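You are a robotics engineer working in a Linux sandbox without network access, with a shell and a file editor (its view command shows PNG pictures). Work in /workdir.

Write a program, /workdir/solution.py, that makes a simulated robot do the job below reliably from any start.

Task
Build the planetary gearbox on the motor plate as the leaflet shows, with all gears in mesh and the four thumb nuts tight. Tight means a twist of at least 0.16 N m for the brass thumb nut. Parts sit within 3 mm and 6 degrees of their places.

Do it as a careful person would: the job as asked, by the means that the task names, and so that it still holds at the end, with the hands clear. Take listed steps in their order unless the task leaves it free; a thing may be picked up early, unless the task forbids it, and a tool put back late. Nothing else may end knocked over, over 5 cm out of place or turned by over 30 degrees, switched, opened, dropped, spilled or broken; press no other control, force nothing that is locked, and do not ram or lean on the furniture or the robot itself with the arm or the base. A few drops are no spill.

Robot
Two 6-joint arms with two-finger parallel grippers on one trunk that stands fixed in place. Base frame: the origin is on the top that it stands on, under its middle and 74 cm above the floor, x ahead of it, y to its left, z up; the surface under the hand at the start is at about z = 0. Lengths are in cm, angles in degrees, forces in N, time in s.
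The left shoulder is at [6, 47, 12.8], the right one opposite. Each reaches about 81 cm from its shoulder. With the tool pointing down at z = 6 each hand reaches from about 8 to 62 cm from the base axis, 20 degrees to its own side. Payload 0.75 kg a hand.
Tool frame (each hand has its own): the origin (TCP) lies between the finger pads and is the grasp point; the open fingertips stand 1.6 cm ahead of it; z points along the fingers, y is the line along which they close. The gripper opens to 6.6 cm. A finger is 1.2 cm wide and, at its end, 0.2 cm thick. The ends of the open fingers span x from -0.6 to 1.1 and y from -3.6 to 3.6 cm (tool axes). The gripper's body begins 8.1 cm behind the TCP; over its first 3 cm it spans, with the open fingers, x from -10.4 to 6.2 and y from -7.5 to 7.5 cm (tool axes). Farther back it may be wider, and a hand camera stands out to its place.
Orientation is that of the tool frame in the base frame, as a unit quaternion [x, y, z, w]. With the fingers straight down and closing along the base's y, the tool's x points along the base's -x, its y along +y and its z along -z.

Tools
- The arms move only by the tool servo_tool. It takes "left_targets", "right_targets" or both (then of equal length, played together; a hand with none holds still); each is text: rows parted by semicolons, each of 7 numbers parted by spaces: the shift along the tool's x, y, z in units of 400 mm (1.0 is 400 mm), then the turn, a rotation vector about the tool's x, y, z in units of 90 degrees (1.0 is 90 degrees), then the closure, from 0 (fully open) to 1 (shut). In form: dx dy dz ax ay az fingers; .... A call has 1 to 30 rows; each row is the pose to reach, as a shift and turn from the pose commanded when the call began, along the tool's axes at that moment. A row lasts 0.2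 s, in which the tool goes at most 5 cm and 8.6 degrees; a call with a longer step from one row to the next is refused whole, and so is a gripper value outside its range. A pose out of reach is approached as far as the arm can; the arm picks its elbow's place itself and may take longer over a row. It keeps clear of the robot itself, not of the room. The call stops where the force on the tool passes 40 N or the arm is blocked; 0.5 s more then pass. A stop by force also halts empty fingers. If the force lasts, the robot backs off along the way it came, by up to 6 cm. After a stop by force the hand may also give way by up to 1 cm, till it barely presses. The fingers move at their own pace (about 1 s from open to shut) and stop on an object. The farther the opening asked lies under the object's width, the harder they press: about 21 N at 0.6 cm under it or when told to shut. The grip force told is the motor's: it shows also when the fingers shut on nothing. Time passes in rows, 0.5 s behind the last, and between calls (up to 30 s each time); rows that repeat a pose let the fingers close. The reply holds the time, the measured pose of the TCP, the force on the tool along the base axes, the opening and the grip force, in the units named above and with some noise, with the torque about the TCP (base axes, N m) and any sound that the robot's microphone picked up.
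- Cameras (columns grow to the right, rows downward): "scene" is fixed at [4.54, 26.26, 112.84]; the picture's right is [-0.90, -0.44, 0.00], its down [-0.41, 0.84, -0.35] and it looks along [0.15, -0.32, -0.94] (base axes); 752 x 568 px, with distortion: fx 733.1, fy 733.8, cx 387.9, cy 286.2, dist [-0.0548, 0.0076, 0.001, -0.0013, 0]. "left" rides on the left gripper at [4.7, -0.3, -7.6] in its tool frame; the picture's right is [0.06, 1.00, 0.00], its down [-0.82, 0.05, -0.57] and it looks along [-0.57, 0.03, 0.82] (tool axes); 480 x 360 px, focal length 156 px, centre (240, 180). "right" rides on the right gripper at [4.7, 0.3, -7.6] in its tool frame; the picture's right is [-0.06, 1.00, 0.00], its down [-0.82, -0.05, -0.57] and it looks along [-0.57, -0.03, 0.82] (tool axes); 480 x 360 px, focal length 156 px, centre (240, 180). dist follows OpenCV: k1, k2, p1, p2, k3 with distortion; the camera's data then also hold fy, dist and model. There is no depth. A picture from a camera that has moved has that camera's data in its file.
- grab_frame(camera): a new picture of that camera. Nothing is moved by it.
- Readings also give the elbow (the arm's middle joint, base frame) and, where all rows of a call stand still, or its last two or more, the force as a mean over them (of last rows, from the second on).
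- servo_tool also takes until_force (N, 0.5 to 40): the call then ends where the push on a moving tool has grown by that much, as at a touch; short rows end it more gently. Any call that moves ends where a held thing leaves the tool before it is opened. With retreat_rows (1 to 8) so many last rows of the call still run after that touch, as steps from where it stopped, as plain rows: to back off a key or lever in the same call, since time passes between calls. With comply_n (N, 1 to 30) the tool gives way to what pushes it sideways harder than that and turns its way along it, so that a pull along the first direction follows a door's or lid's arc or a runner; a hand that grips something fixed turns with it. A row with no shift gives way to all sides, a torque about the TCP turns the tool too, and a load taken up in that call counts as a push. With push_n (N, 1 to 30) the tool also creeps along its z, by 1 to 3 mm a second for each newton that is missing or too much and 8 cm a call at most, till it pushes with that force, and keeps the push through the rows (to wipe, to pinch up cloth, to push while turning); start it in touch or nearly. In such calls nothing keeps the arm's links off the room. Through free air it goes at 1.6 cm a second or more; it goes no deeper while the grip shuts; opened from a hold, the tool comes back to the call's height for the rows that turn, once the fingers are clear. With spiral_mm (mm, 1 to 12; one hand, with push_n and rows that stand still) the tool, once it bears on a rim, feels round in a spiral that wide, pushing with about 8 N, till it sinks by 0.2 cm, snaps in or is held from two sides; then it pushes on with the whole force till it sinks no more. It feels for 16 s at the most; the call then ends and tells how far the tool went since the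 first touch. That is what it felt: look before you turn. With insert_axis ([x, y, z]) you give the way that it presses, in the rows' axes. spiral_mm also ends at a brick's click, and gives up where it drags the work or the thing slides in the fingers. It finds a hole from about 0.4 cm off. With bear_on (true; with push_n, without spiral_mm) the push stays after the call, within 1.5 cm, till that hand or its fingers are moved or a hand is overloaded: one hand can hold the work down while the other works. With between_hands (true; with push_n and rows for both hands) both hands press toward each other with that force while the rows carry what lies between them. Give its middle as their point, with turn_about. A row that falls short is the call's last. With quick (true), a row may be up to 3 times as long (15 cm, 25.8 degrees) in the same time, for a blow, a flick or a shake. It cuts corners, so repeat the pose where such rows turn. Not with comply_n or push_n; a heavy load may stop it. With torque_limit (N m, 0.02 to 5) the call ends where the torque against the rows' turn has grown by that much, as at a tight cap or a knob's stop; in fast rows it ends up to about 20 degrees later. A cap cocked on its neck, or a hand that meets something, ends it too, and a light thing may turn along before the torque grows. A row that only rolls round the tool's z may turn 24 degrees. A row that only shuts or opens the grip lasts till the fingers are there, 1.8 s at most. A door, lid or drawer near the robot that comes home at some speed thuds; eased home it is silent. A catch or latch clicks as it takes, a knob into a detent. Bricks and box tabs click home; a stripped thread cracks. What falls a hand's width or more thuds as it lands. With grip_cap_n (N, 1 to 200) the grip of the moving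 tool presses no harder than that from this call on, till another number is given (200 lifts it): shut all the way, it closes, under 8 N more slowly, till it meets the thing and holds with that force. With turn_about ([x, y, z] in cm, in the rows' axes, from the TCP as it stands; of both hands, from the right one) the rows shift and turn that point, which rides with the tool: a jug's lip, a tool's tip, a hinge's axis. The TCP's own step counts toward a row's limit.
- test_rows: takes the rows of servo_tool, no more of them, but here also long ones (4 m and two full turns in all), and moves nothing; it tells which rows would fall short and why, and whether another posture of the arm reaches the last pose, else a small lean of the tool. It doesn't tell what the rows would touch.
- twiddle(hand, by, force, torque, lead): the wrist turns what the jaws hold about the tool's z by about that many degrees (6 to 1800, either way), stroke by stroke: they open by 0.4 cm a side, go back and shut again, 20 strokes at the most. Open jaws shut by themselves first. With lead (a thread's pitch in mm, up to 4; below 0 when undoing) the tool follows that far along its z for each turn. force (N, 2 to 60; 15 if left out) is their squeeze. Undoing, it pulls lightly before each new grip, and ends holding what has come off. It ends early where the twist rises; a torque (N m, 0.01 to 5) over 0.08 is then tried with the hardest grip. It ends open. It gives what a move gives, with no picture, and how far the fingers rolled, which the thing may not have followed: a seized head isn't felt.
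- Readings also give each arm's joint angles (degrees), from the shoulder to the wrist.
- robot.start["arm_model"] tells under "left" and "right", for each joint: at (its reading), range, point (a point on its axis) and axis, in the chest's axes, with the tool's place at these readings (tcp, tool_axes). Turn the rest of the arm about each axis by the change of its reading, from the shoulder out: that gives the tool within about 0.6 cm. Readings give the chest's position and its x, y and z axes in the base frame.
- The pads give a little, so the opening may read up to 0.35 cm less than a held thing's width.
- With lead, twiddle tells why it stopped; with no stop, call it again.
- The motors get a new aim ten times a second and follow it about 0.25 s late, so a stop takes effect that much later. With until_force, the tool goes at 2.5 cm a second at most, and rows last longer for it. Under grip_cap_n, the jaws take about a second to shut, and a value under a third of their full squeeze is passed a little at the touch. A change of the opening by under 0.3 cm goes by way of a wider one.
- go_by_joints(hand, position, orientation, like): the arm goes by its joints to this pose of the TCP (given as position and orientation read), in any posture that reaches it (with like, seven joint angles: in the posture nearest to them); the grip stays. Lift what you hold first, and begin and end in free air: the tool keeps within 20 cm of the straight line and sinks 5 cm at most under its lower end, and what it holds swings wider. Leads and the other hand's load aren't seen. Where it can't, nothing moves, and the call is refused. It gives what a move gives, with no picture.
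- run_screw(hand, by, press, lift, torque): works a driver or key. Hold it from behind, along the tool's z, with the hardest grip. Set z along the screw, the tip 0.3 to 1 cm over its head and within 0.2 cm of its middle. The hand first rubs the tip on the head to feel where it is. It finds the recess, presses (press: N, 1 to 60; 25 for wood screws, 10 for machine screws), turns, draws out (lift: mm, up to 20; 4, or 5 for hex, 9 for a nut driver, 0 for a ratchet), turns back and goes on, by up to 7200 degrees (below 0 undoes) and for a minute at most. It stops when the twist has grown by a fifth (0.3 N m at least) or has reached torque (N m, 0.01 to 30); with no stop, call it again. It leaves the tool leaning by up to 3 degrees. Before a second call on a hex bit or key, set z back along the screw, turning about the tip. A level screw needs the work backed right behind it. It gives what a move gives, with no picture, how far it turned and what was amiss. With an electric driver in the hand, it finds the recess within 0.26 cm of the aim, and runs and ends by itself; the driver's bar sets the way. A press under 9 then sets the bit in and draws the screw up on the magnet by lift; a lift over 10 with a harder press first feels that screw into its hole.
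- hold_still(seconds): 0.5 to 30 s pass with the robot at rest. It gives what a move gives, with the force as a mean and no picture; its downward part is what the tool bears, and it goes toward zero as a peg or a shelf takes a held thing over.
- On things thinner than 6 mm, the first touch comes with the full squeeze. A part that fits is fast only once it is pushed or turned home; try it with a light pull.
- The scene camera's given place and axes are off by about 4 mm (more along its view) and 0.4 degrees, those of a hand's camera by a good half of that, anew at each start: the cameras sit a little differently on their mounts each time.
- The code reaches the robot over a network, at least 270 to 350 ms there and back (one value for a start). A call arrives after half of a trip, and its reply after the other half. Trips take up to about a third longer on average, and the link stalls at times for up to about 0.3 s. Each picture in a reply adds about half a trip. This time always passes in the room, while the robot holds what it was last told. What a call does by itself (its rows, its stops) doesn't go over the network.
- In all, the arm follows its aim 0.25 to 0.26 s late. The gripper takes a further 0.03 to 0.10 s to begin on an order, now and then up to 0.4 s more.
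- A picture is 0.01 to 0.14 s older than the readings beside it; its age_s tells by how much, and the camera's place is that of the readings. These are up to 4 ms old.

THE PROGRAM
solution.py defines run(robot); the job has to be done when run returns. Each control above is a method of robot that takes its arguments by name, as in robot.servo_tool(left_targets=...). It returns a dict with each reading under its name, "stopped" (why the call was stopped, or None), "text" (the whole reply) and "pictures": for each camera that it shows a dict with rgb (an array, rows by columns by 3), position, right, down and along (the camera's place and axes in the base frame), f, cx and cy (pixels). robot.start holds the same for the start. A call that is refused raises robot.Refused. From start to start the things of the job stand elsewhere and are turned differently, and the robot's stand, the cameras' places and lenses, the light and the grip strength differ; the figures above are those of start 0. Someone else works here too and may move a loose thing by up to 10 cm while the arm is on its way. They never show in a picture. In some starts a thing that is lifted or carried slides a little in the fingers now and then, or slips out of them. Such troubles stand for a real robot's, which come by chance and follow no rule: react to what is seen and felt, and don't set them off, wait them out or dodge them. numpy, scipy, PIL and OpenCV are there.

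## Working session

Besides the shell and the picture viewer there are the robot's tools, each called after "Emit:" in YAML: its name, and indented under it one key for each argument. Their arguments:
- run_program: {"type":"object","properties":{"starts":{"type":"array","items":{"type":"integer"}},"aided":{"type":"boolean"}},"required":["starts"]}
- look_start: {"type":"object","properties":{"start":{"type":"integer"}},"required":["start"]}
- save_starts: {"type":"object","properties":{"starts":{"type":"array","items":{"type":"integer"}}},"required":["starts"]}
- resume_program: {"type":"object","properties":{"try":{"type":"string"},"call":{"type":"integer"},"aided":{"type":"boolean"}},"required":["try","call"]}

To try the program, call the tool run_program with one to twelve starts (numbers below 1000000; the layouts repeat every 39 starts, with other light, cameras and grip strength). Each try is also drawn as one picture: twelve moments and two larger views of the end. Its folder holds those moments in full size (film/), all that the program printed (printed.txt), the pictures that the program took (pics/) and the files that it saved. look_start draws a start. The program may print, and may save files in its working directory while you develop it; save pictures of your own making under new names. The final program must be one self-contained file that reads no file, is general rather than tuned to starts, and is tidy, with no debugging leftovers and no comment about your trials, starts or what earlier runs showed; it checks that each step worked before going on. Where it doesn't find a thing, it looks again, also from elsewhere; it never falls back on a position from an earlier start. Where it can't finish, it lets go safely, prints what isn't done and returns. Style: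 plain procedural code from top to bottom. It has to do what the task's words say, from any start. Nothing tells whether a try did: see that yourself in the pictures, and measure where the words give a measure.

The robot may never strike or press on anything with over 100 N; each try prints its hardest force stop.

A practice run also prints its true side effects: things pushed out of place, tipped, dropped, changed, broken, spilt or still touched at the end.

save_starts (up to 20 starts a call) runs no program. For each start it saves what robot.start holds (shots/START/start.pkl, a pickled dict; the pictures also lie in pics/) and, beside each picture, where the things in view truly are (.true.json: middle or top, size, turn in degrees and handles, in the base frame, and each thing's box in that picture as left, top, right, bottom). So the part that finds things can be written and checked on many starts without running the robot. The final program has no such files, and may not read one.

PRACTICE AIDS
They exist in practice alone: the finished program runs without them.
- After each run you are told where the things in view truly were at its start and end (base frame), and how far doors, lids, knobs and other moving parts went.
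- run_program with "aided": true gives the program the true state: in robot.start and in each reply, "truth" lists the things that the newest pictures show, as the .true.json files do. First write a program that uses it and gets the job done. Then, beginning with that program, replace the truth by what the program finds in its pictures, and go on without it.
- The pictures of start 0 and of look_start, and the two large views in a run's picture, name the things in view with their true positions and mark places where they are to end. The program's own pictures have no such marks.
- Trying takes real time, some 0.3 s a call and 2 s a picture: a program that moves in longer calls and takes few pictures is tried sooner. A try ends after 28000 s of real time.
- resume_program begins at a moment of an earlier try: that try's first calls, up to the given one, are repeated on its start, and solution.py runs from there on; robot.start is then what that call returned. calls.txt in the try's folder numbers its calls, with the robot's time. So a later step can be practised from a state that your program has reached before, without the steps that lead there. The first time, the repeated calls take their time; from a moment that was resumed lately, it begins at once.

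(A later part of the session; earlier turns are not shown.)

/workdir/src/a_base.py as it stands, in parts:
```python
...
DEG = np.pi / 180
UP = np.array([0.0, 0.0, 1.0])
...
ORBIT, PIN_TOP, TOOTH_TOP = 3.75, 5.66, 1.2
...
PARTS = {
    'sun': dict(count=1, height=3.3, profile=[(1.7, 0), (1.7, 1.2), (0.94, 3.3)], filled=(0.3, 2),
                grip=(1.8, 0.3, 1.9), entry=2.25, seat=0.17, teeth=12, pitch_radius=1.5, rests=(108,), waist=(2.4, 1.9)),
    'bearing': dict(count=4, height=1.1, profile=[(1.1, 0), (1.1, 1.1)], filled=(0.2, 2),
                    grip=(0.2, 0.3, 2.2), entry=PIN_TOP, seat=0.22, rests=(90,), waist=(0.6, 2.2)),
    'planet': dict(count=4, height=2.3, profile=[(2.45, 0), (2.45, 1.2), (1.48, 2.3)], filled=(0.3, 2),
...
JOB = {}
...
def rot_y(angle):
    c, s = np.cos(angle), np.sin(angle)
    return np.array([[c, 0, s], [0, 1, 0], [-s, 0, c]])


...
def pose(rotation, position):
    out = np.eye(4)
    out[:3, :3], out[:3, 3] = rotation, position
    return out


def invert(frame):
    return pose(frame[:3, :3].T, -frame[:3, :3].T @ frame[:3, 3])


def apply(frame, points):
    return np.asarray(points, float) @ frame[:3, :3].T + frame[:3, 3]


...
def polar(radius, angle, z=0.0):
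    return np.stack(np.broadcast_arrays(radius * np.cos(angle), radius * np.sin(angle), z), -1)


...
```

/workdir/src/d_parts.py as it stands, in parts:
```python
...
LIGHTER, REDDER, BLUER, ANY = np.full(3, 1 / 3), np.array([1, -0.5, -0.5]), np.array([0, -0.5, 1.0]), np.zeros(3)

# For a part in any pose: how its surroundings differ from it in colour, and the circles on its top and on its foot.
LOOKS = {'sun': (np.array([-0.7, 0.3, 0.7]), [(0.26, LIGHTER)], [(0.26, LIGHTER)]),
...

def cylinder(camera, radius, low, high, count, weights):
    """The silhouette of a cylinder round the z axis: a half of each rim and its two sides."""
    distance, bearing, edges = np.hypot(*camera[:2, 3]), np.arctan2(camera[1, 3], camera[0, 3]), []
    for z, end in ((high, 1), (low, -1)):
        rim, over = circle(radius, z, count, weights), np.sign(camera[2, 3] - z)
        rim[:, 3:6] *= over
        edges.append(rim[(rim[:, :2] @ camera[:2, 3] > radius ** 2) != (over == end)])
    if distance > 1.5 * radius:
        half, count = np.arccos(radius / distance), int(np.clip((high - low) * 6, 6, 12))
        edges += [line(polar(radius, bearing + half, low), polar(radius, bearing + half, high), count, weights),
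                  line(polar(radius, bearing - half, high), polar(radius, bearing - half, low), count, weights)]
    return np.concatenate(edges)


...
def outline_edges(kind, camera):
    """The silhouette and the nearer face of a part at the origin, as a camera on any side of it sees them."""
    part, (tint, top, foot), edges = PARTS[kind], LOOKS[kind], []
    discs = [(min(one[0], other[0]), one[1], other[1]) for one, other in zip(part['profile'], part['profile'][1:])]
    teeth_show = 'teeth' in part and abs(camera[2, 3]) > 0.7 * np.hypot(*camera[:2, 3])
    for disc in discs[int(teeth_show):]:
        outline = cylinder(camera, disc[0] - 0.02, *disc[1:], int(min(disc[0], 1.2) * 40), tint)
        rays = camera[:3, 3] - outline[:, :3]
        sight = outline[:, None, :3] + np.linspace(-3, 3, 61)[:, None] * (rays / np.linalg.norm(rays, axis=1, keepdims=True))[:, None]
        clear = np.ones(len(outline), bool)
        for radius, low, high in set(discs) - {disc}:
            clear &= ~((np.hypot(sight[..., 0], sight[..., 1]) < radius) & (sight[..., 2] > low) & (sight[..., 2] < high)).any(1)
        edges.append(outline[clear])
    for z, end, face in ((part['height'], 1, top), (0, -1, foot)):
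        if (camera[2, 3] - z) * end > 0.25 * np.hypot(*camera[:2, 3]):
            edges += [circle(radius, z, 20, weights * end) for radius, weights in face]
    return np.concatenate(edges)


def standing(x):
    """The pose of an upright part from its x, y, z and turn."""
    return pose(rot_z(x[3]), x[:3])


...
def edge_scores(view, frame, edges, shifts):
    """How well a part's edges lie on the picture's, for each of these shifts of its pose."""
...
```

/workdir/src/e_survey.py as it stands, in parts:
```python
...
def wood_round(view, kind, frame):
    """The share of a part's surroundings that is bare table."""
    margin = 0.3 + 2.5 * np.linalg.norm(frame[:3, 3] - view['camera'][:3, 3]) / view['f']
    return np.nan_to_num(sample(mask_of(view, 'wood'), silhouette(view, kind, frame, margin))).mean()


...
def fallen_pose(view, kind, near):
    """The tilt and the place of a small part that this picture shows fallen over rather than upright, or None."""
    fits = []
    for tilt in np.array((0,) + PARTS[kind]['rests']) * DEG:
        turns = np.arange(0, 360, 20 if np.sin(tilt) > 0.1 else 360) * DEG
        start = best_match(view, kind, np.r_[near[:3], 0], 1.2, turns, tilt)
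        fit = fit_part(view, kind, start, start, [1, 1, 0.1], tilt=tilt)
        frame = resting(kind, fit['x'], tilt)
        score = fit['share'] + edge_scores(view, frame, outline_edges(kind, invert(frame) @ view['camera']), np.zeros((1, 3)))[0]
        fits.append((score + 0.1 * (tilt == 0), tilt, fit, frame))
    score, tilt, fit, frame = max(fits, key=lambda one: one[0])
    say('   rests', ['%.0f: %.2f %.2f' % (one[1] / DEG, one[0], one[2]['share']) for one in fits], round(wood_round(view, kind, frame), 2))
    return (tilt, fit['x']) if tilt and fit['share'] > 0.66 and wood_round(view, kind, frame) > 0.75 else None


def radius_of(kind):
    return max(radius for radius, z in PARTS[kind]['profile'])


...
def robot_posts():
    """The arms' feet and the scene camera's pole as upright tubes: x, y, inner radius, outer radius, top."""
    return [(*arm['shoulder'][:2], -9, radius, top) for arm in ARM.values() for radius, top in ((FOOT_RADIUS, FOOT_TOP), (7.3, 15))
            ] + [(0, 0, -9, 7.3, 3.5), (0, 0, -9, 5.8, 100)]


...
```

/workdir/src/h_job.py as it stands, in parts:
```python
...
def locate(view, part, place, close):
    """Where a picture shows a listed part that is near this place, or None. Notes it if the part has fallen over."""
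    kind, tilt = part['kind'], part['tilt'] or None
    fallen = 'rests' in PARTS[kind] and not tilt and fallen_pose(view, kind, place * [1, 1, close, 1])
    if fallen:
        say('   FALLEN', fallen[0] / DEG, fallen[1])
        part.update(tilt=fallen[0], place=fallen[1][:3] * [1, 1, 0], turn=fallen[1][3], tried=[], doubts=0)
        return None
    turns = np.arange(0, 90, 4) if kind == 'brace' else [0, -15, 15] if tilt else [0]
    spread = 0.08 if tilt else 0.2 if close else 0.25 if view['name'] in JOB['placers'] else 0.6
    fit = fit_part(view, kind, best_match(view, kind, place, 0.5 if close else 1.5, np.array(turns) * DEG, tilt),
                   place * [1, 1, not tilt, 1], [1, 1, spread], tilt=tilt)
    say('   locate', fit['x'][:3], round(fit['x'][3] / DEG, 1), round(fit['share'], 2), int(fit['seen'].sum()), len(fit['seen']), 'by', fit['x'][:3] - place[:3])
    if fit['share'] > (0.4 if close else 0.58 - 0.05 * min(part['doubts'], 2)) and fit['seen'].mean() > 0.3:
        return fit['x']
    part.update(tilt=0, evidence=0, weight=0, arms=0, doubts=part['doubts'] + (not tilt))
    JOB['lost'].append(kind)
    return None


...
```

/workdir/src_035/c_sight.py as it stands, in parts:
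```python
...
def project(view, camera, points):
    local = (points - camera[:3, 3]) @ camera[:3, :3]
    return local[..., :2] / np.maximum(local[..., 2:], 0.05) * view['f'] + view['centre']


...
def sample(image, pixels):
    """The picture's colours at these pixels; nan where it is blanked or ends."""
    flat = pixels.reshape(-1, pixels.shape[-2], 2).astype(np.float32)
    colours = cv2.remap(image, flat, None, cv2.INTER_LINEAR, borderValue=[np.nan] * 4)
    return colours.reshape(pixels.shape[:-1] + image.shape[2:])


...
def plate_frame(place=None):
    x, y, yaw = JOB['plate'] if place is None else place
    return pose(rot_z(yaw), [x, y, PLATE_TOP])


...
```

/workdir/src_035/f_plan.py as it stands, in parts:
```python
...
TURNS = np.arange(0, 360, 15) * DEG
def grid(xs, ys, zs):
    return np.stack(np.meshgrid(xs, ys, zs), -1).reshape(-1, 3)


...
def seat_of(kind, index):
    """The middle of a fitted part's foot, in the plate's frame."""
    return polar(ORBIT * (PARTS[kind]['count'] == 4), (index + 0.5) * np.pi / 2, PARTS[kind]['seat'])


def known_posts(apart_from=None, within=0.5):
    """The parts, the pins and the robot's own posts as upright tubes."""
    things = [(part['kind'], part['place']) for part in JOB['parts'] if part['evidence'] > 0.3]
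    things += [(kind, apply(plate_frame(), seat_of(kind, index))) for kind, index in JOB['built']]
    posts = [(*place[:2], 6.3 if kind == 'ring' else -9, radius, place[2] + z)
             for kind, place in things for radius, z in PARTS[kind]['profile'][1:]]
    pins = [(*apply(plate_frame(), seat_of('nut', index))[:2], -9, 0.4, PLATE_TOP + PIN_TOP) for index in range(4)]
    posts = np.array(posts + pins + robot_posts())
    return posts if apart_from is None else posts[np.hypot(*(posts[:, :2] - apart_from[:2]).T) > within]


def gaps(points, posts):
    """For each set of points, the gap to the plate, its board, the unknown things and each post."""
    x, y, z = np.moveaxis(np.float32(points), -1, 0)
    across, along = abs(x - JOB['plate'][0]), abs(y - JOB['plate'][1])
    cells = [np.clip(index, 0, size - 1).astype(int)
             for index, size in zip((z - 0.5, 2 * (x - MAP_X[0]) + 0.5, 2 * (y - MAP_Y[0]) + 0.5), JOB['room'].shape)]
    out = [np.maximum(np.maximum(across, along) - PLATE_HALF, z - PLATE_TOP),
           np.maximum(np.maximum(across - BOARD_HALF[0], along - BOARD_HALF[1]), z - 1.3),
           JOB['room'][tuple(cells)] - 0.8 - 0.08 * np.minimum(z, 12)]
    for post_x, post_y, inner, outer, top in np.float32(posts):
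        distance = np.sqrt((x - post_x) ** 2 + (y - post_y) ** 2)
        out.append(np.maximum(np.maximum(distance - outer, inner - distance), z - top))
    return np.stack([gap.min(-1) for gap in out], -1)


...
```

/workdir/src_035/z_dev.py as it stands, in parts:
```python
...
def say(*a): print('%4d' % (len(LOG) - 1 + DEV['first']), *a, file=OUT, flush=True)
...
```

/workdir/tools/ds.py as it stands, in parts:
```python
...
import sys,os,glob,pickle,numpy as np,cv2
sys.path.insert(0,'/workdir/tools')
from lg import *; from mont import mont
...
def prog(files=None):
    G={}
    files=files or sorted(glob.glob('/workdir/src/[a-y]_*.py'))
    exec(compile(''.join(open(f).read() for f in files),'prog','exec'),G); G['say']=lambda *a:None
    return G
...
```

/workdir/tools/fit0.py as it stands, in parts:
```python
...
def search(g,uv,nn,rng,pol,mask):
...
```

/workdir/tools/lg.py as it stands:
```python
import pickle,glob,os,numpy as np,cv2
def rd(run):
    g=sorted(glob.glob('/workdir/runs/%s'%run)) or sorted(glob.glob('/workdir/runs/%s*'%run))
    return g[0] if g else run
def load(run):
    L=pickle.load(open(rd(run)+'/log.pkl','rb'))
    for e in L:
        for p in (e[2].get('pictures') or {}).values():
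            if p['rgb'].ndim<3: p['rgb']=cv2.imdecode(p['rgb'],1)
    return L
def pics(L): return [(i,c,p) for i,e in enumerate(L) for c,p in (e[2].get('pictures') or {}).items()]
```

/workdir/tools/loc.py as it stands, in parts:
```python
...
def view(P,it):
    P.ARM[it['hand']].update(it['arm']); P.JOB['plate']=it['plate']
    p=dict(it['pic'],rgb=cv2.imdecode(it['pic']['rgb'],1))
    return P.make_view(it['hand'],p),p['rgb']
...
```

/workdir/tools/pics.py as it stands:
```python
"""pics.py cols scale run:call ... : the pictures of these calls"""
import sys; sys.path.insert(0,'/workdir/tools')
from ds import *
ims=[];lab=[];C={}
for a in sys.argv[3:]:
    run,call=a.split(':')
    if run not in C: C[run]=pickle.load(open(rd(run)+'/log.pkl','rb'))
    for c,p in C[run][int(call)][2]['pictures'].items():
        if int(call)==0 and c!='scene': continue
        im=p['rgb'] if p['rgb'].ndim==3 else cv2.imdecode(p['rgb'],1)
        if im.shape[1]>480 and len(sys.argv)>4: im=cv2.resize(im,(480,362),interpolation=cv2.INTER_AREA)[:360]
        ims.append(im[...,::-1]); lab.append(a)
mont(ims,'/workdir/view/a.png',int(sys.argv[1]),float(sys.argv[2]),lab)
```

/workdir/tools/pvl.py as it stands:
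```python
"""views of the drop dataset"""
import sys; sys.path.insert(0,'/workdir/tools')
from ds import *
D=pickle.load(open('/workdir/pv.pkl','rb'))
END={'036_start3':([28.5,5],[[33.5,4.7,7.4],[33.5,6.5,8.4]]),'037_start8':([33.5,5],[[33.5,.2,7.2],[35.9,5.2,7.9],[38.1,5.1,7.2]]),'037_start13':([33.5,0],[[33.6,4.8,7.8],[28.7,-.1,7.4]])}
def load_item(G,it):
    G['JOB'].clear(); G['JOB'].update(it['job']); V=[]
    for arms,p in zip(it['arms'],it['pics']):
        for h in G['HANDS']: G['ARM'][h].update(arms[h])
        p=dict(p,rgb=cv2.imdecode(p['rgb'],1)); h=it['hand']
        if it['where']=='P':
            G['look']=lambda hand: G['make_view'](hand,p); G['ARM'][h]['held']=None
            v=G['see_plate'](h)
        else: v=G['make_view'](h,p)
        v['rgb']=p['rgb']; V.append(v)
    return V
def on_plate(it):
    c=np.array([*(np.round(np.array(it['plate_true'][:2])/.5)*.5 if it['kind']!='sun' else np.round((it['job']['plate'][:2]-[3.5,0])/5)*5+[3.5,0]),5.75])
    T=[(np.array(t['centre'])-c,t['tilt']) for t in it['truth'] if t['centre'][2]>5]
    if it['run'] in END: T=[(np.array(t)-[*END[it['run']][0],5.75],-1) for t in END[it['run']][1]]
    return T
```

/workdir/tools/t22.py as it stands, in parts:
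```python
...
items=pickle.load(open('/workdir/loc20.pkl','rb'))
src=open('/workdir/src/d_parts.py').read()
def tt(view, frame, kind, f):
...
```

```bash
cd /workdir/tools && cat > falsefall.py <<'E'
from ds import *; import loc,types,re
G=prog(); msg=[]; G['say']=lambda *a: msg.append(a); P=types.SimpleNamespace(**G)
items=[it for it in pickle.load(open('/workdir/'+sys.argv[1],'rb')) if it['what']=='locate' and it['kind'] in G['LOOKS']]
worst={}
for it in items:
    G['JOB']['wood']={h:np.array([1.5,1.28,1]) for h in G['HANDS']}
    v,_=loc.view(P,it); x=np.r_[it['nums'][:2],0,0]
    f=P.fallen_pose(v,it['kind'],x)
    s=[tuple(map(float,re.findall(r'[\d.]+',a))) for a in msg[-1][1]]
    b=max(s[1:],key=lambda a:a[1]); worst.setdefault(it['kind'],[]).append(round(b[1]-s[0][1],2))
    if b[1]>s[0][1]+.1 and b[2]>.45: print(it['run'],it['call'],it['kind'],it['n'],msg[-1][1],msg[-1][2],it['move'][it['move'].index('TRUE'):].strip()[:50] if 'TRUE' in it['move'] else '', it['nums'][:2])
for k,w in worst.items(): print(k,len(w),sorted(w)[-6:])
E
(python falsefall.py loc28.pkl > /tmp/f28.txt 2>&1 &) ; python falsefall.py loc33.pkl | cut -c1-200; sleep 20; cut -c1-200 /tmp/f28.txt
```

```text
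033_start57 513 nut 0 ['0: 0.97 0.54', '57: 1.37 0.84', '90: 0.85 0.48', '180: 0.88 0.59'] 1.0 TRUE [13.3, 14.3] yaw 53.0 tilt 54 z -0.7 [13.97, 14.72]
033_start57 554 nut 0 ['0: 1.04 0.59', '57: 1.42 0.88', '90: 0.86 0.48', '180: 0.88 0.59'] 1.0 TRUE [13.3, 14.3] yaw 53.0 tilt 54 z -0.7 [13.99, 14.71]
033_start57 610 nut 0 ['0: 1.03 0.60', '57: 1.40 0.85', '90: 0.88 0.51', '180: 0.90 0.61'] 1.0 TRUE [13.3, 14.3] yaw 53.0 tilt 54 z -0.7 [13.95, 14.7]
033_start57 683 nut 0 ['0: 1.18 0.64', '57: 1.52 0.87', '90: 0.87 0.44', '180: 1.01 0.65'] 1.0 TRUE [13.3, 14.3] yaw 53.0 tilt 54 z -0.7 [13.9, 14.34]
033_start57 685 nut 1 ['0: 0.93 0.50', '57: 1.38 0.83', '90: 0.85 0.50', '180: 0.70 0.46'] 0.71 TRUE [13.3, 14.3] yaw 53.0 tilt 54 z -0.7 [13.94, 14.43]
033_start57 695 nut 0 ['0: 1.16 0.66', '57: 1.56 0.96', '90: 0.97 0.53', '180: 0.87 0.56'] 1.0 TRUE [35.7, 21.3] yaw 94.0 tilt 58 z -0.6 [36.38, 21.29]
033_start57 704 nut 0 ['0: 1.11 0.64', '57: 1.55 0.96', '90: 0.94 0.52', '180: 0.83 0.51'] 1.0 TRUE [35.7, 21.3] yaw 94.0 tilt 58 z -0.6 [36.35, 21.29]
033_start57 713 nut 0 ['0: 1.15 0.68', '57: 1.53 0.95', '90: 1.00 0.58', '180: 0.89 0.59'] 1.0 TRUE [35.7, 21.3] yaw 94.0 tilt 58 z -0.6 [36.35, 21.28]
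033_start57 722 nut 0 ['0: 1.14 0.65', '57: 1.46 0.87', '90: 0.92 0.49', '180: 0.89 0.57'] 1.0 TRUE [35.7, 21.3] yaw 94.0 tilt 58 z -0.6 [36.38, 21.3]
033_start73 336 spacer 1 ['0: 1.12 0.52', '90: 1.39 0.72'] 0.79 TRUE [25.9, 7.3] yaw 5.0 tilt 0 z 7.1 [18.99, -33.59]
033_start73 339 spacer 0 ['0: 1.42 0.66', '90: 1.58 0.86'] 1.0 TRUE [25.9, 7.3] yaw 5.0 tilt 0 z 7.1 [19.49, -34.55]
033_start73 350 spacer 0 ['0: 1.29 0.68', '90: 1.64 0.88'] 0.67 TRUE [37.8, 9.3] yaw 147.0 tilt 0 z 0.0 [37.75, 9.52]
033_start73 580 nut 0 ['0: 1.18 0.61', '57: 1.00 0.58', '90: 0.91 0.50', '180: 1.55 0.91'] 1.0 TRUE [31.2, 12.7] yaw 110.0 tilt 0 z 10.7 [40.36, 46.19]
033_start73 582 nut 1 ['0: 0.79 0.35', '57: 0.63 0.38', '90: 0.68 0.36', '180: 1.50 0.85'] 0.89 TRUE [31.2, 12.7] yaw 110.0 tilt 0 z 10.7 [40.33, 46.23]
033_start73 584 nut 2 ['0: 0.81 0.36', '57: 0.77 0.44', '90: 0.80 0.46', '180: 1.48 0.84'] 0.93 TRUE [31.2, 12.7] yaw 110.0 tilt 0 z 10.7 [40.38, 46.22]
033_start87 475 nut 1 ['0: 0.70 0.38', '57: 0.98 0.62', '90: 0.93 0.59', '180: 0.50 0.28'] 0.79 TRUE [14.8, 37.0] yaw -46.0 tilt 0 z 0.0 [18.56, 3.28]
033_start87 481 nut 0 ['0: 0.71 0.38', '57: 1.36 0.81', '90: 1.25 0.78', '180: 0.56 0.28'] 1.0 TRUE [14.8, 37.0] yaw -46.0 tilt 0 z 0.0 [18.69, 2.9]
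033_start87 596 nut 0 ['0: 1.03 0.56', '57: 1.59 0.93', '90: 1.08 0.63', '180: 0.85 0.49'] 1.0 TRUE [18.2, 3.0] yaw -131.0 tilt 60 z -0.8 [18.72, 2.75]
033_start87 598 nut 1 ['0: 0.81 0.42', '57: 1.39 0.81', '90: 0.96 0.56', '180: 0.63 0.39'] 0.86 TRUE [18.2, 3.0] yaw -131.0 tilt 60 z -0.8 [18.74, 2.73]
033_start87 601 nut 0 ['0: 0.96 0.53', '57: 1.49 0.86', '90: 1.06 0.62', '180: 0.90 0.56'] 1.0 TRUE [18.2, 3.0] yaw -131.0 tilt 60 z -0.8 [18.72, 2.75]
033_start87 603 nut 1 ['0: 0.82 0.44', '57: 1.29 0.75', '90: 0.92 0.53', '180: 0.68 0.41'] 0.86 TRUE [18.2, 3.0] yaw -131.0 tilt 60 z -0.8 [18.71, 2.75]
033_start87 606 nut 0 ['0: 0.96 0.51', '57: 1.52 0.86', '90: 0.91 0.48', '180: 0.85 0.50'] 1.0 TRUE [18.2, 3.0] yaw -131.0 tilt 60 z -0.8 [18.72, 2.77]
033_start87 608 nut 1 ['0: 0.84 0.45', '57: 1.36 0.79', '90: 0.95 0.57', '180: 0.68 0.44'] 0.86 TRUE [18.2, 3.0] yaw -131.0 tilt 60 z -0.8 [18.75, 2.74]
033_start87 611 nut 0 ['0: 1.01 0.56', '57: 1.50 0.86', '90: 1.03 0.62', '180: 0.84 0.51'] 1.0 TRUE [18.2, 3.0] yaw -131.0 tilt 60 z -0.8 [18.73, 2.81]
033_start87 613 nut 1 ['0: 0.70 0.38', '57: 1.37 0.80', '90: 0.91 0.53', '180: 0.66 0.42'] 0.86 TRUE [18.2, 3.0] yaw -131.0 tilt 60 z -0.8 [18.73, 2.76]
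033_start87 616 nut 0 ['0: 1.04 0.59', '57: 1.46 0.84', '90: 1.05 0.60', '180: 0.79 0.45'] 1.0 TRUE [18.2, 3.0] yaw -131.0 tilt 60 z -0.8 [18.73, 2.76]
033_start87 618 nut 1 ['0: 0.82 0.44', '57: 1.32 0.75', '90: 1.00 0.61', '180: 0.64 0.39'] 0.86 TRUE [18.2, 3.0] yaw -131.0 tilt 60 z -0.8 [18.72, 2.67]
033_start87 624 nut 0 ['0: 0.67 0.35', '57: 0.90 0.54', '90: 0.95 0.62', '180: 0.66 0.42'] 1.0 TRUE [18.2, 3.0] yaw -131.0 tilt 60 z -0.8 [18.65, 2.84]
033_start87 666 nut 0 ['0: 1.11 0.65', '57: 1.35 0.77', '90: 1.04 0.64', '180: 0.84 0.53'] 1.0 TRUE [18.2, 3.0] yaw -131.0 tilt 60 z -0.8 [18.75, 2.76]
033_start87 668 nut 1 ['0: 0.97 0.54', '57: 1.38 0.80', '90: 0.95 0.56', '180: 0.85 0.53'] 0.82 TRUE [18.2, 3.0] yaw -131.0 tilt 60 z -0.8 [18.71, 2.74]
033_start87 673 nut 0 ['0: 0.95 0.45', '57: 1.03 0.56', '90: 1.52 0.88', '180: 0.84 0.46'] 1.0 TRUE [18.3, 3.0] yaw -88.0 tilt 90 z -0.6 [19.02, 2.94]
033_start87 716 nut 0 ['0: 0.75 0.43', '57: 0.73 0.42', '90: 1.37 0.84', '180: 0.59 0.34'] 1.0 TRUE [18.3, 3.0] yaw -88.0 tilt 90 z -0.6 [18.26, 2.48]
sun 32 [-0.88, -0.81, -0.78, -0.72, -0.68, -0.64]
bearing 119 [-0.21, -0.2, -0.19, -0.18, -0.04, -0.02]
planet 110 [-0.46, -0.3, -0.03, -0.03, 0.13, 0.14]
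spacer 116 [-0.36, -0.27, 0.07, 0.16, 0.27, 0.35]
nut 184 [0.58, 0.62, 0.65, 0.67, 0.67, 0.71]
028_start53 370 spacer 0 ['0: 1.08 0.52', '90: 1.46 0.72'] 0.94 TRUE [30.9, -2.7] yaw 6.0 tilt 0 z 7.1 [23.04, -44.29]
sun 33 [-0.72, -0.72, -0.64, -0.59, -0.58, -0.38]
bearing 118 [-0.26, -0.25, -0.22, -0.2, -0.04, -0.02]
planet 112 [-0.7, -0.68, -0.68, -0.51, -0.47, -0.17]
spacer 115 [-0.27, -0.19, -0.07, 0.02, 0.07, 0.38]
nut 137 [0.15, 0.17, 0.2, 0.2, 0.25, 0.34]
```

```bash
cd /workdir && rm -f view/a.png; python tools/pics.py 3 1.1 033_start73:336 033_start73:339 033_start73:350 028_start53:370; grep -E "^ *(33[0-9]|34[0-9]|35[0-5]) " runs/033_start73/trace.txt | grep -E "MOVE|locate|NOT|held" | cut -c1-130
```

```text
 332 MOVE spacer [ 18.81 -33.93] right (0, 0) [18. -6.  0.] 4.5 TRUE [25.9, 7.3] yaw 5.0 tilt 0 z 7.1
 334    locate [ 19.1  -33.57  -0.01] 390.6 0.57 60 60 by [ 0.29  0.36 -0.01]
 336    locate [ 18.99 -33.59  -0.05] 390.6 0.38 60 60 by [-0.12 -0.02 -0.04]
 336    NOT THERE close
 337 MOVE spacer [ 19.1  -33.57] right (-10, 0) [15.  3.  0.] 5.7 TRUE [25.9, 7.3] yaw 5.0 tilt 0 z 7.1
 339    locate [ 19.49 -34.55  -0.05] 45.8 0.47 60 60 by [ 0.38 -0.98 -0.05]
 339    NOT THERE
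 346 MOVE spacer [38.15  9.77] left (30, 0) [15. 15.  0.] 11.5 TRUE [37.8, 9.3] yaw 147.0 tilt 0 z 0.0
 350    locate [37.75  9.52 -0.24] 220.8 0.68 60 60 by [-0.41 -0.25 -0.24]
 352    locate [37.81  9.56 -0.16] 220.8 0.67 60 60 by [0.06 0.04 0.08]
 354    locate [37.79  9.6  -0.11] 220.8 0.72 60 60 by [-0.02  0.04  0.04]
```

View /workdir/view/a.png

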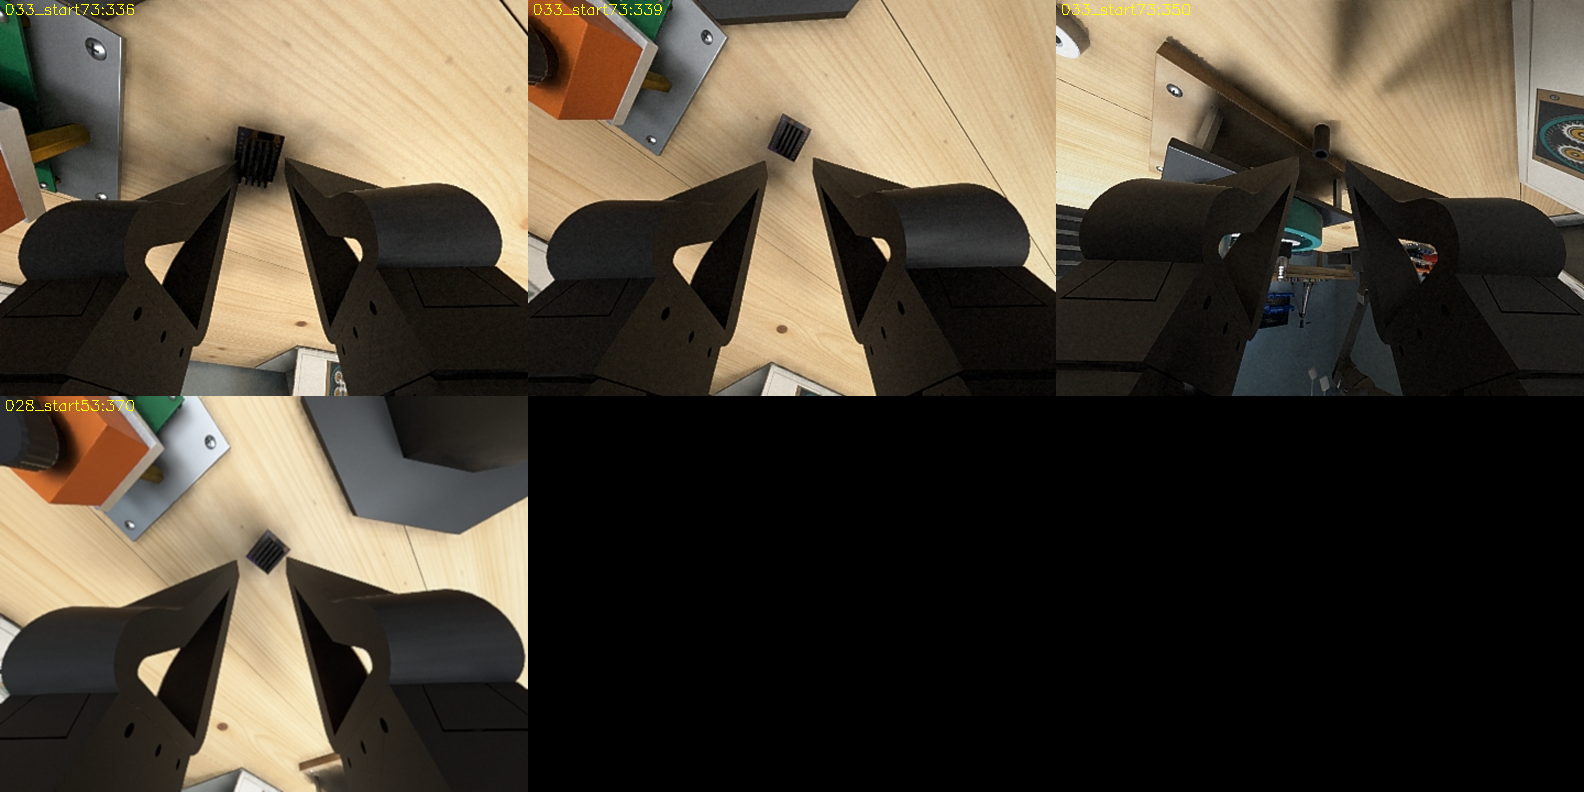

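```bash
cd /workdir && grep -hE -B1 "FALLEN" runs/034_*/trace.txt runs/035_*/trace.txt | grep rests | cut -c1-120; grep -hA4 -E "MOVE spacer.* 90 TRUE" runs/034_*/trace.txt | grep locate | cut -c1-100; echo; grep -h "rests" runs/035_*/trace.txt | grep -v "57:" | sed -E "s/.*'0: ([0-9.]+) ([0-9.]+)', '90: ([0-9.]+) ([0-9.]+)'\] ([0-9.]+)/\1 \2 \3 \4 \5/" | sort -k3 -n | tail -5; grep -h -A3 "MOVE spacer" runs/035_*/trace.txt runs/037_*/trace.txt | grep locate | awk '{print $(NF-7), $(NF-6), $(NF-5)}' | head -0; python - <<'E'
import glob,re
S=[]
for f in glob.glob('/workdir/runs/03[5-7]_*/trace.txt'):
    k=None;n=0
    for l in open(f):
        w=l.split()
        if len(w)>2 and w[1]=='MOVE': k=w[2];n=0
        if len(w)>2 and w[1]=='locate' and k=='spacer':
            if n==0: S.append(float(re.search(r'\] [-\d.]+ ([\d.]+) ',l)[1]))
            n+=1
print(len(S),sorted(S)[:12])
E
```

```text
 301    rests ['0: 0.79 0.28', '90: 1.93 1.00'] 1.0
 338    rests ['0: 0.69 0.24', '90: 1.93 1.00'] 1.0
 340    rests ['0: 0.75 0.30', '90: 1.90 1.00'] 1.0
 483    rests ['0: 0.75 0.41', '60: 1.21 0.79', '90: 0.93 0.56', '180: 0.67 0.39'] 1.0
 551    rests ['0: 1.20 0.61', '60: 0.73 0.45', '90: 0.93 0.56', '180: 1.37 0.76'] 1.0
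 578    rests ['0: 0.87 0.44', '60: 0.77 0.43', '90: 1.05 0.68', '180: 0.64 0.39'] 1.0
 304    locate [ 42.61 -42.39  -0.28] 144.8 1.0 50 50 by [-0.1  -0.08 -0.28]
 306    locate [ 42.56 -42.39  -0.2 ] 145.2 0.98 50 50 by [-0.05  0.    0.08]
 308    locate [ 42.56 -42.38  -0.2 ] 144.8 1.0 50 50 by [-0.01  0.02  0.01]
 310    locate [ 42.56 -42.38  -0.17] 144.8 0.98 50 50 by [ 0.   -0.01  0.02]
 342    locate [ 39.1  -32.3   -0.19] 261.3 0.94 50 50 by [ 0.01 -0.05 -0.19]
 344    locate [ 39.06 -32.39  -0.07] 261.5 0.94 50 50 by [-0.04 -0.09  0.13]
 346    locate [ 39.07 -32.37  -0.09] 262.1 1.0 50 50 by [ 0.    0.02 -0.02]
 348    locate [ 39.06 -32.34  -0.08] 261.8 0.98 50 50 by [-0.01  0.03  0.01]
 376    locate [ 39.88 -27.52  -0.26] 249.3 1.0 50 50 by [ 0.07  0.05 -0.26]
 378    locate [ 39.82 -27.64  -0.09] 250.0 0.98 50 50 by [-0.06 -0.12  0.16]

2.04 1.00 1.45 0.64 1.0
2.01 1.00 1.50 0.62 1.0
2.06 1.00 1.52 0.70 1.0
2.00 1.00 1.54 0.68 1.0
2.08 1.00 1.68 0.74 1.0
55 [0.0, 0.39, 0.71, 0.74, 0.75, 0.81, 0.82, 0.82, 0.83, 0.83, 0.83, 0.83]
```

```bash
cd /workdir && python - <<'E'
import glob,re,collections
S=collections.defaultdict(list)
for f in sorted(glob.glob('/workdir/runs/028_*/trace.txt')+glob.glob('/workdir/runs/03[3567]_*/trace.txt')):
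    k=None;n=0
    for l in open(f):
        w=l.split()
        if len(w)>2 and w[1]=='MOVE': k=w[2];n=0;mv=l
        if len(w)>2 and w[1]=='locate' and k:
            if n==0:
                m=re.search(r'\[([^\]]+)\] [-\d.]+ ([\d.]+) ',l); x=list(map(float,m[1].split())); t=re.search(r'TRUE \[([-\d.]+), ([-\d.]+)\] yaw \S+ tilt (\d+)',mv)
                tag='?' if not t else ('T' if int(t[3])<10 or int(t[3])>170 else 'f') if abs(float(t[1])-x[0])+abs(float(t[2])-x[1])<2.5 else '-'
                S[k].append((float(m[2]),tag))
            n+=1
for k,v in S.items(): print(k,len(v),' '.join('%.2f%s'%a for a in sorted(v) if .25<a[0]<.68))
E
```

```text
sun 63 0.59T 0.61T 0.66T
bearing 207 
planet 190 0.34- 0.39- 0.57T 0.60T 0.61T 0.61T
ring 54 
spacer 161 0.38- 0.38- 0.39- 0.40- 0.43- 0.47- 0.57-
brace 40 
nut 191 0.38f 0.41f 0.43f 0.43f 0.44f 0.45f 0.46f 0.47f 0.47f 0.49- 0.50f 0.55f 0.57T 0.57T 0.58f 0.59T 0.60f 0.61- 0.61f 0.62f 0.63- 0.63- 0.64- 0.65f 0.66T 0.66T 0.67T 0.67f
```

```bash
cd /workdir && python - <<'E'
p='src/d_parts.py'; s=open(p).read()
old=s[s.index("# For a part in any pose"):s.index("def cylinder(")]
new='''# For a part in any pose: how the table differs from it in colour, the circles on its top and on its foot,
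# and how well its outline has to fit before it counts as fallen over.
SEAL = [(0.912, -REDDER), (0.6, REDDER)]
LOOKS = {'sun': (np.array([-0.7, 0.3, 0.7]), [(0.26, LIGHTER)], [(0.26, LIGHTER)], 1.15),
         'bearing': (ANY, SEAL, SEAL, 1.15),
         'planet': (np.array([0.7, 0, -1]), [(0.75, LIGHTER), (1.48, ANY)], [(1.12, LIGHTER)] * 2, 1.3),
         'spacer': (LIGHTER, [], [], 1.75),
         'nut': (BLUER, [(0.41, LIGHTER)], [(0.45, LIGHTER)], 1.0)}


'''
s=s.replace(old,new).replace("part, (tint, top, foot), edges =","part, (tint, top, foot, _), edges =")
open(p,'w').write(s)
p='src/e_survey.py'; s=open(p).read()
s=s.replace("if tilt and fit['share'] > 0.66 and wood_round(view, kind, frame) > 0.75 else None","if tilt and score > LOOKS[kind][3] and wood_round(view, kind, frame) > 0.6 else None")
s=s.replace('"""The tilt and the place of a small part that','"""The tilt and the place of a part that')
open(p,'w').write(s)
p='src/h_job.py'; s=open(p).read()
s=s.replace("if fit['share'] > (0.4 if close else 0.58 - 0.05 * min(part['doubts'], 2)) and fit['seen'].mean() > 0.3:","""least = 0.4 if close else 0.62 if kind == 'spacer' else 0.56 - 0.04 * min(part['doubts'], 2)
    if fit['share'] > least and fit['seen'].mean() > 0.3:""")
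open(p,'w').write(s)
p='src/f_plan.py'; s=open(p).read()
old=s[s.index("def known_posts("):s.index("def gaps(")]
new='''def gearbox_posts():
    """The pins and the fitted parts as upright tubes, in the plate's frame."""
    posts = [(*seat_of('nut', index)[:2], -9, 0.4, PIN_TOP) for index in range(4)]
    for kind, index in JOB['built']:
        x, y, z = seat_of(kind, index)
        if kind == 'brace':
            posts += [(*seat_of('nut', arm)[:2] * share, -9, 1.0, z + 1) for arm in range(4) for share in (0.3, 0.65, 1)]
        else:
            posts += [(x, y, 6.3 if kind == 'ring' else -9, radius, z + top) for radius, top in PARTS[kind]['profile'][1:]]
    return np.array(posts)


def known_posts(apart_from=None, within=0.5):
    """The gearbox, the loose parts and the robot's own posts as upright tubes."""
    gearbox = gearbox_posts()
    gearbox[:, [0, 1, 4]] = apply(plate_frame(), gearbox[:, [0, 1, 4]])
    posts = [(*part['place'][:2], 6.3 if part['kind'] == 'ring' else -9, radius, part['place'][2] + top)
             for part in JOB['parts'] if part['evidence'] > 0.3 for radius, top in PARTS[part['kind']]['profile'][1:]]
    posts = np.r_[gearbox, posts + robot_posts()]
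    return posts if apart_from is None else posts[np.hypot(*(posts[:, :2] - apart_from[:2]).T) > within]


def post_gaps(points, posts):
    """The gap between each point and each post; the posts are along the first axis."""
    x, y, z = np.moveaxis(np.float32(points), -1, 0)
    for post_x, post_y, inner, outer, top in np.float32(posts):
        distance = np.sqrt((x - post_x) ** 2 + (y - post_y) ** 2)
        yield np.maximum(np.maximum(distance - outer, inner - distance), z - top)


'''
s=s.replace(old,new)
s=s.replace('''    for post_x, post_y, inner, outer, top in np.float32(posts):
        distance = np.sqrt((x - post_x) ** 2 + (y - post_y) ** 2)
        out.append(np.maximum(np.maximum(distance - outer, inner - distance), z - top))
    return np.stack([gap.min(-1) for gap in out], -1)''','''    return np.stack([gap.min(-1) for gaps in (out, post_gaps(points, posts)) for gap in gaps], -1)''')
open(p,'w').write(s)
E
cat > src/g_stray.py <<'E'


# ---------------------------------------------------------------- parts that have fallen onto the plate

def in_sight(view, points):
    """Which of these points of the plate's frame the gearbox doesn't hide from a camera."""
    rays = view['camera'][:3, 3] - points
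    line_of_sight = points[:, None] + np.arange(0.3, 6, 0.6)[:, None] * (rays / rays[:, 2:])[:, None]
    return np.min([gap.min(-1) for gap in post_gaps(line_of_sight, gearbox_posts())], 0) > 0


def likely_spots(views, kind):
    """The free places over the plate at which the pictures together show most of a part's colour."""
    span, shades = np.arange(-7.5, 7.6, 0.3), []
    spots = grid(span, span, np.arange(0.6, 6.1, 0.3))
    room = np.min([spots[:, 2], *post_gaps(spots, gearbox_posts())], 0)
    spots = spots[(room > 0.4) & (room < radius_of(kind) + 0.7)]
    for view in views:
        shade = cv2.GaussianBlur(view['image'] @ np.float32(-REDDER if kind == 'bearing' else LOOKS[kind][0]), (0, 0), 3)
        shade = np.concatenate([sample(shade, project(view, view['camera'], some)[None])[0] for some in np.array_split(spots, 4)])
        shades.append(np.where(in_sight(view, spots), shade, np.nan))
    shades = (np.nansum(shades, 0) + 0.5 * np.nanmedian(shades)) / (np.isfinite(shades).sum(0) + 0.5)
    best = []
    for _ in range(5):
        best.append(spots[shades.argmin()])
        shades[np.linalg.norm(spots - best[-1], axis=1) < 1.2] = np.inf
    return best


def about_middle(kind, middle, tilt, turn):
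    """The pose of a tilted part from the place of its middle."""
    return standing(np.r_[middle, turn]) @ pose(rot_y(tilt), 0) @ pose(np.eye(3), -UP * PARTS[kind]['height'] / 2)


def best_lie(views, kind, middle, axes, step):
    """Tries a part with each of these tilts and turns at the places round this one; gives the score, middle, tilt and turn of the best."""
    span = np.arange(-2, 3) * step
    shifts, best = grid(span, span, span), (-1,)
    clear = [in_sight(view, middle + UP * 0.3 + polar(0.6, TURNS)).mean() for view in views]
    for tilt, turn in axes:
        frame = about_middle(kind, middle, tilt, turn)
        scores = sum(weight * edge_scores(view, frame, outline_edges(kind, invert(frame) @ view['camera'])[::2], shifts)
                     for view, weight in zip(views, clear) if weight > 0.2) / (sum(clear) + 0.5)
        best = max(best, (np.max(scores), middle + shifts[np.argmax(scores)], tilt, turn), key=lambda one: one[0])
    return best


def stray_pose(views, kind):
    """The score, middle, tilt and turn in the plate's frame of the best match for a part that lies loose on the gearbox."""
    axes = [(tilt, turn) for tilt in np.arange(0, 181, 30) * DEG
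            for turn in np.linspace(0, 2 * np.pi, max(round(12 * np.sin(tilt)), 1), endpoint=False)]
    lies = []
    for spot in likely_spots(views, kind):
        score, middle, tilt, turn = best_lie(views, kind, spot, axes, 0.25)
        nearby = [(tilt + one * DEG, turn + other * DEG) for one in (-12, 0, 12) for other in (-24, -12, 0, 12, 24)]
        lies.append(best_lie(views, kind, middle, nearby, 0.1))
    say('   strays', [(round(one[0], 2), one[1], round(one[2] / DEG), round(one[3] / DEG)) for one in lies])
    JOB['lies'] = lies
    return max(lies, key=lambda one: one[0])
E
cd tools; cat > pvp.py <<'E'
from pvl import *
import time
G=prog(); half=int(sys.argv[1]); kinds=sys.argv[2].split(',')
for i,it in [x for x in enumerate(D) if x[1]['where']=='P' and x[1]['kind'] in kinds][half::2]:
    V=load_item(G,it); T=on_plate(it); t=time.process_time(); G['stray_pose'](V,it['kind']); t=time.process_time()-t
    out=''
    for s,m,tilt,turn in sorted(G['JOB']['lies'],key=lambda l:-l[0])[:3]:
        e=min(T,key=lambda x:np.linalg.norm(x[0]-m),default=None)
        out+=' | %.2f '%s+('ok %s %d/%d'%(np.round(m-e[0],1),round(tilt/G['DEG']),e[1]) if e and np.linalg.norm(e[0]-m)<.8 else 'x %s'%np.round(m,1))
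    print(i,it['kind'][:3],len(T),'%.0fs'%t,out,flush=True)
E
(python pvp.py 0 nut,spacer,bearing,sun > /tmp/p0.txt 2>&1 &); python pvp.py 1 nut,spacer,bearing,sun > /tmp/p1.txt 2>&1; sleep 15; cat /tmp/p0.txt /tmp/p1.txt | sort -k2,2 -k1,1n | cut -c1-150
```

```text
10 bea 1 3s  | 0.41 x [ 0.5 -0.1  2.4] | 0.41 x [-0.3  0.1  3.2] | 0.40 x [-0.5 -0.1  2.4]
11 bea 1 3s  | 0.68 ok [-0.  -0.1 -0. ] 180/180 | 0.41 x [-0.3  0.1  3.2] | 0.39 x [-0.5  0.3  1.7]
12 bea 2 3s  | 0.66 ok [-0.  -0.1 -0.1] 0/180 | 0.39 x [-0.   0.8  1.3] | 0.35 x [0.7 0.8 1.4]
25 bea 0 4s  | 0.38 x [-0.3 -0.8  1.4] | 0.37 x [-0.5 -0.7  1.4] | 0.37 x [-0.3  0.2  3.5]
26 bea 0 3s  | 0.38 x [-0.5 -0.8  1.5] | 0.38 x [-0.4 -1.   1.8] | 0.35 x [-0.3  0.1  3.5]
27 bea 1 3s  | 0.37 x [0.1 0.2 3.4] | 0.35 x [-0.5 -1.   1.8] | 0.34 x [-0.6  0.1  2.2]
74 bea 1 3s  | 0.46 x [-0.3  0.1  3.4] | 0.40 x [-0.1  0.6  2.4] | 0.39 x [-0.6 -0.2  2.1]
75 bea 2 4s  | 0.64 ok [ 0.  -0.  -0.1] 180/180 | 0.46 x [-0.2  0.2  3.2] | 0.38 x [-0.5  0.7  2.5]
76 bea 3 3s  | 0.67 ok [-0.  -0.  -0.1] 180/180 | 0.44 x [-0.4  0.2  3.3] | 0.42 x [-0.6 -0.   1.2]
3 nut 1 5s  | 0.40 ok [ 0.1 -0.5 -0.1] 138/123 | 0.38 ok [0.4 0.2 0.3] 120/123 | 0.38 x [0.1 5.1 2.6]
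4 nut 2 5s  | 0.40 ok [0.3 0.2 0.4] 132/122 | 0.39 ok [ 0.3 -0.1  0.6] 78/122 | 0.35 ok [ 0.1 -0.5 -0.2] 132/122
5 nut 3 5s  | 0.57 ok [-0.1 -0.1 -0.1] 180/179 | 0.46 ok [-0.  -0.  -0.6] 18/179 | 0.39 ok [0.3 0.2 0.4] 132/122
15 nut 2 4s  | 0.59 x [1.8 1.5 5.8] | 0.57 x [1.8 1.6 5.8] | 0.49 x [1.6 1.6 5.9]
16 nut 2 5s  | 0.59 x [1.7 1.4 5.8] | 0.51 x [1.7 1.3 5.8] | 0.41 x [1.3 1.5 5.8]
17 nut 2 5s  | 0.30 ok [-0.  -0.1 -0.1] 120/-1 | 0.27 ok [-0.  -0.  -0.3] 30/-1 | 0.27 ok [-0.1 -0.7 -0.1] 108/-1
38 nut 2 5s  | 0.39 x [-5.1 -0.6  2.2] | 0.39 ok [ 0.  -0.3 -0.1] 108/-1 | 0.37 ok [-0.4 -0.3  0.2] 120/-1
39 nut 2 5s  | 0.52 ok [0.1 0.1 0.1] 132/-1 | 0.46 ok [-0.2 -0.   0.1] 120/-1 | 0.44 ok [-0.1 -0.  -0.1] 120/-1
40 nut 2 5s  | 0.52 ok [0.1 0.1 0.1] 132/-1 | 0.45 ok [-0.1 -0.   0.1] 120/-1 | 0.45 ok [-0.2 -0.   0.1] 120/-1
89 nut 3 4s  | 0.59 x [ 1.7 -1.2  5.7] | 0.52 x [ 1.6 -1.3  5.7] | 0.51 x [ 1.8 -1.   5.7]
90 nut 3 5s  | 0.29 x [5.4 0.3 1.9] | 0.26 ok [ 0.7 -0.   0.1] 120/-1 | 0.24 x [ 3.2 -0.7  4.3]
91 nut 3 5s  | 0.29 x [5.3 0.1 1.9] | 0.27 x [5.2 0.4 2.3] | 0.27 x [5.4 0.1 1.6]
0 spa 0 2s  | 0.36 x [ 5.1 -1.9  1.7] | 0.34 x [-2.4 -5.1  1.8] | 0.30 x [ 4.2 -0.1  2.8]
1 spa 1 3s  | 0.42 ok [ 0.  -0.   0.2] 78/117 | 0.38 ok [ 0.6  0.1 -0.5] 42/117 | 0.35 x [-0.3  5.7  3.2]
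2 spa 2 3s  | 0.53 ok [ 0.1  0.  -0.4] 168/0 | 0.43 ok [ 0.  -0.   0.1] 12/0 | 0.40 ok [-0.  -0.   0.3] 90/117
32 spa 1 3s  | 0.65 ok [-0.  -0.   0.1] 108/70 | 0.64 ok [-0. -0.  0.] 72/70 | 0.35 x [-4.7  0.5  2.8]
33 spa 2 3s  | 0.61 ok [-0.  -0.   0.1] 108/70 | 0.47 ok [ 0.2  0.  -0.1] 138/144 | 0.40 ok [-0.3  0.2  0. ] 120/144
34 spa 3 3s  | 0.57 ok [-0.1 -0.1  0.1] 72/70 | 0.43 ok [-0.   0.3  0.6] 90/137 | 0.39 x [-5.3  0.3  1.3]
35 spa 0 3s  | 0.34 x [-0.6  4.2  2.3] | 0.34 x [0.3 5.1 2.4] | 0.32 x [-0.2  4.4  3.2]
36 spa 1 3s  | 0.43 ok [ 0.2 -0.2 -0.7] 42/62 | 0.31 x [-0.8  4.9  2.6] | 0.31 x [-0.1 -4.2  2.3]
37 spa 1 3s  | 0.63 ok [-0.   0.  -0.1] 60/62 | 0.63 ok [-0.  -0.  -0.1] 60/62 | 0.32 x [-0.1 -3.9  2.2]
41 spa 0 3s  | 0.38 x [1.5 5.8 1.6] | 0.37 x [0.  5.7 2. ] | 0.34 x [-0.8  4.7  3.2]
42 spa 0 3s  | 0.35 x [-0.   5.8  1.8] | 0.34 x [-1.1 -4.9  2.9] | 0.33 x [-1.7 -5.3  2. ]
43 spa 1 3s  | 0.35 x [ 5.1 -0.7  2.4] | 0.33 ok [ 0.2 -0.6 -0.1] 48/72 | 0.32 ok [ 0.4 -0.2 -0.6] 138/72
61 spa 1 3s  | 0.42 ok [0.4 0.3 0.4] 138/90 | 0.35 x [ 5.1 -1.5  2.2] | 0.34 x [ 5.2 -1.7  2.1]
62 spa 2 3s  | 0.40 x [-1.2 -0.1  1.6] | 0.37 x [0.5 5.7 1.7] | 0.28 x [ 5.  -5.6  1.4]
63 spa 3 3s  | 0.45 ok [-0.1 -0.1  0.1] 150/32 | 0.42 ok [0.4 0.3 0.5] 150/90 | 0.38 x [-1.1  5.3  1.1]
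18 sun 0 3s  | 0.24 x [ 3.8 -1.   5.7] | 0.24 x [7.3 2.8 0.7] | 0.20 x [7.5 0.3 3.1]
52 sun 1 4s  | 0.60 ok [-0.2 -0.6 -0.3] 0/26 | 0.59 ok [0.  0.2 0. ] 30/26 | 0.58 ok [-0.2 -0.5 -0.2] 0/26
64 sun 0 4s  | 0.17 x [ 2.8 -4.2  6. ] | 0.15 x [7.  6.9 2.7] | 0.13 x [6.8 7.2 1.2]
81 sun 1 3s  | 0.70 ok [-0. -0. -0.] 30/32 | 0.69 ok [-0.2  0.1 -0.1] 30/32 | 0.40 x [-0.9 -0.5  2.2]
```

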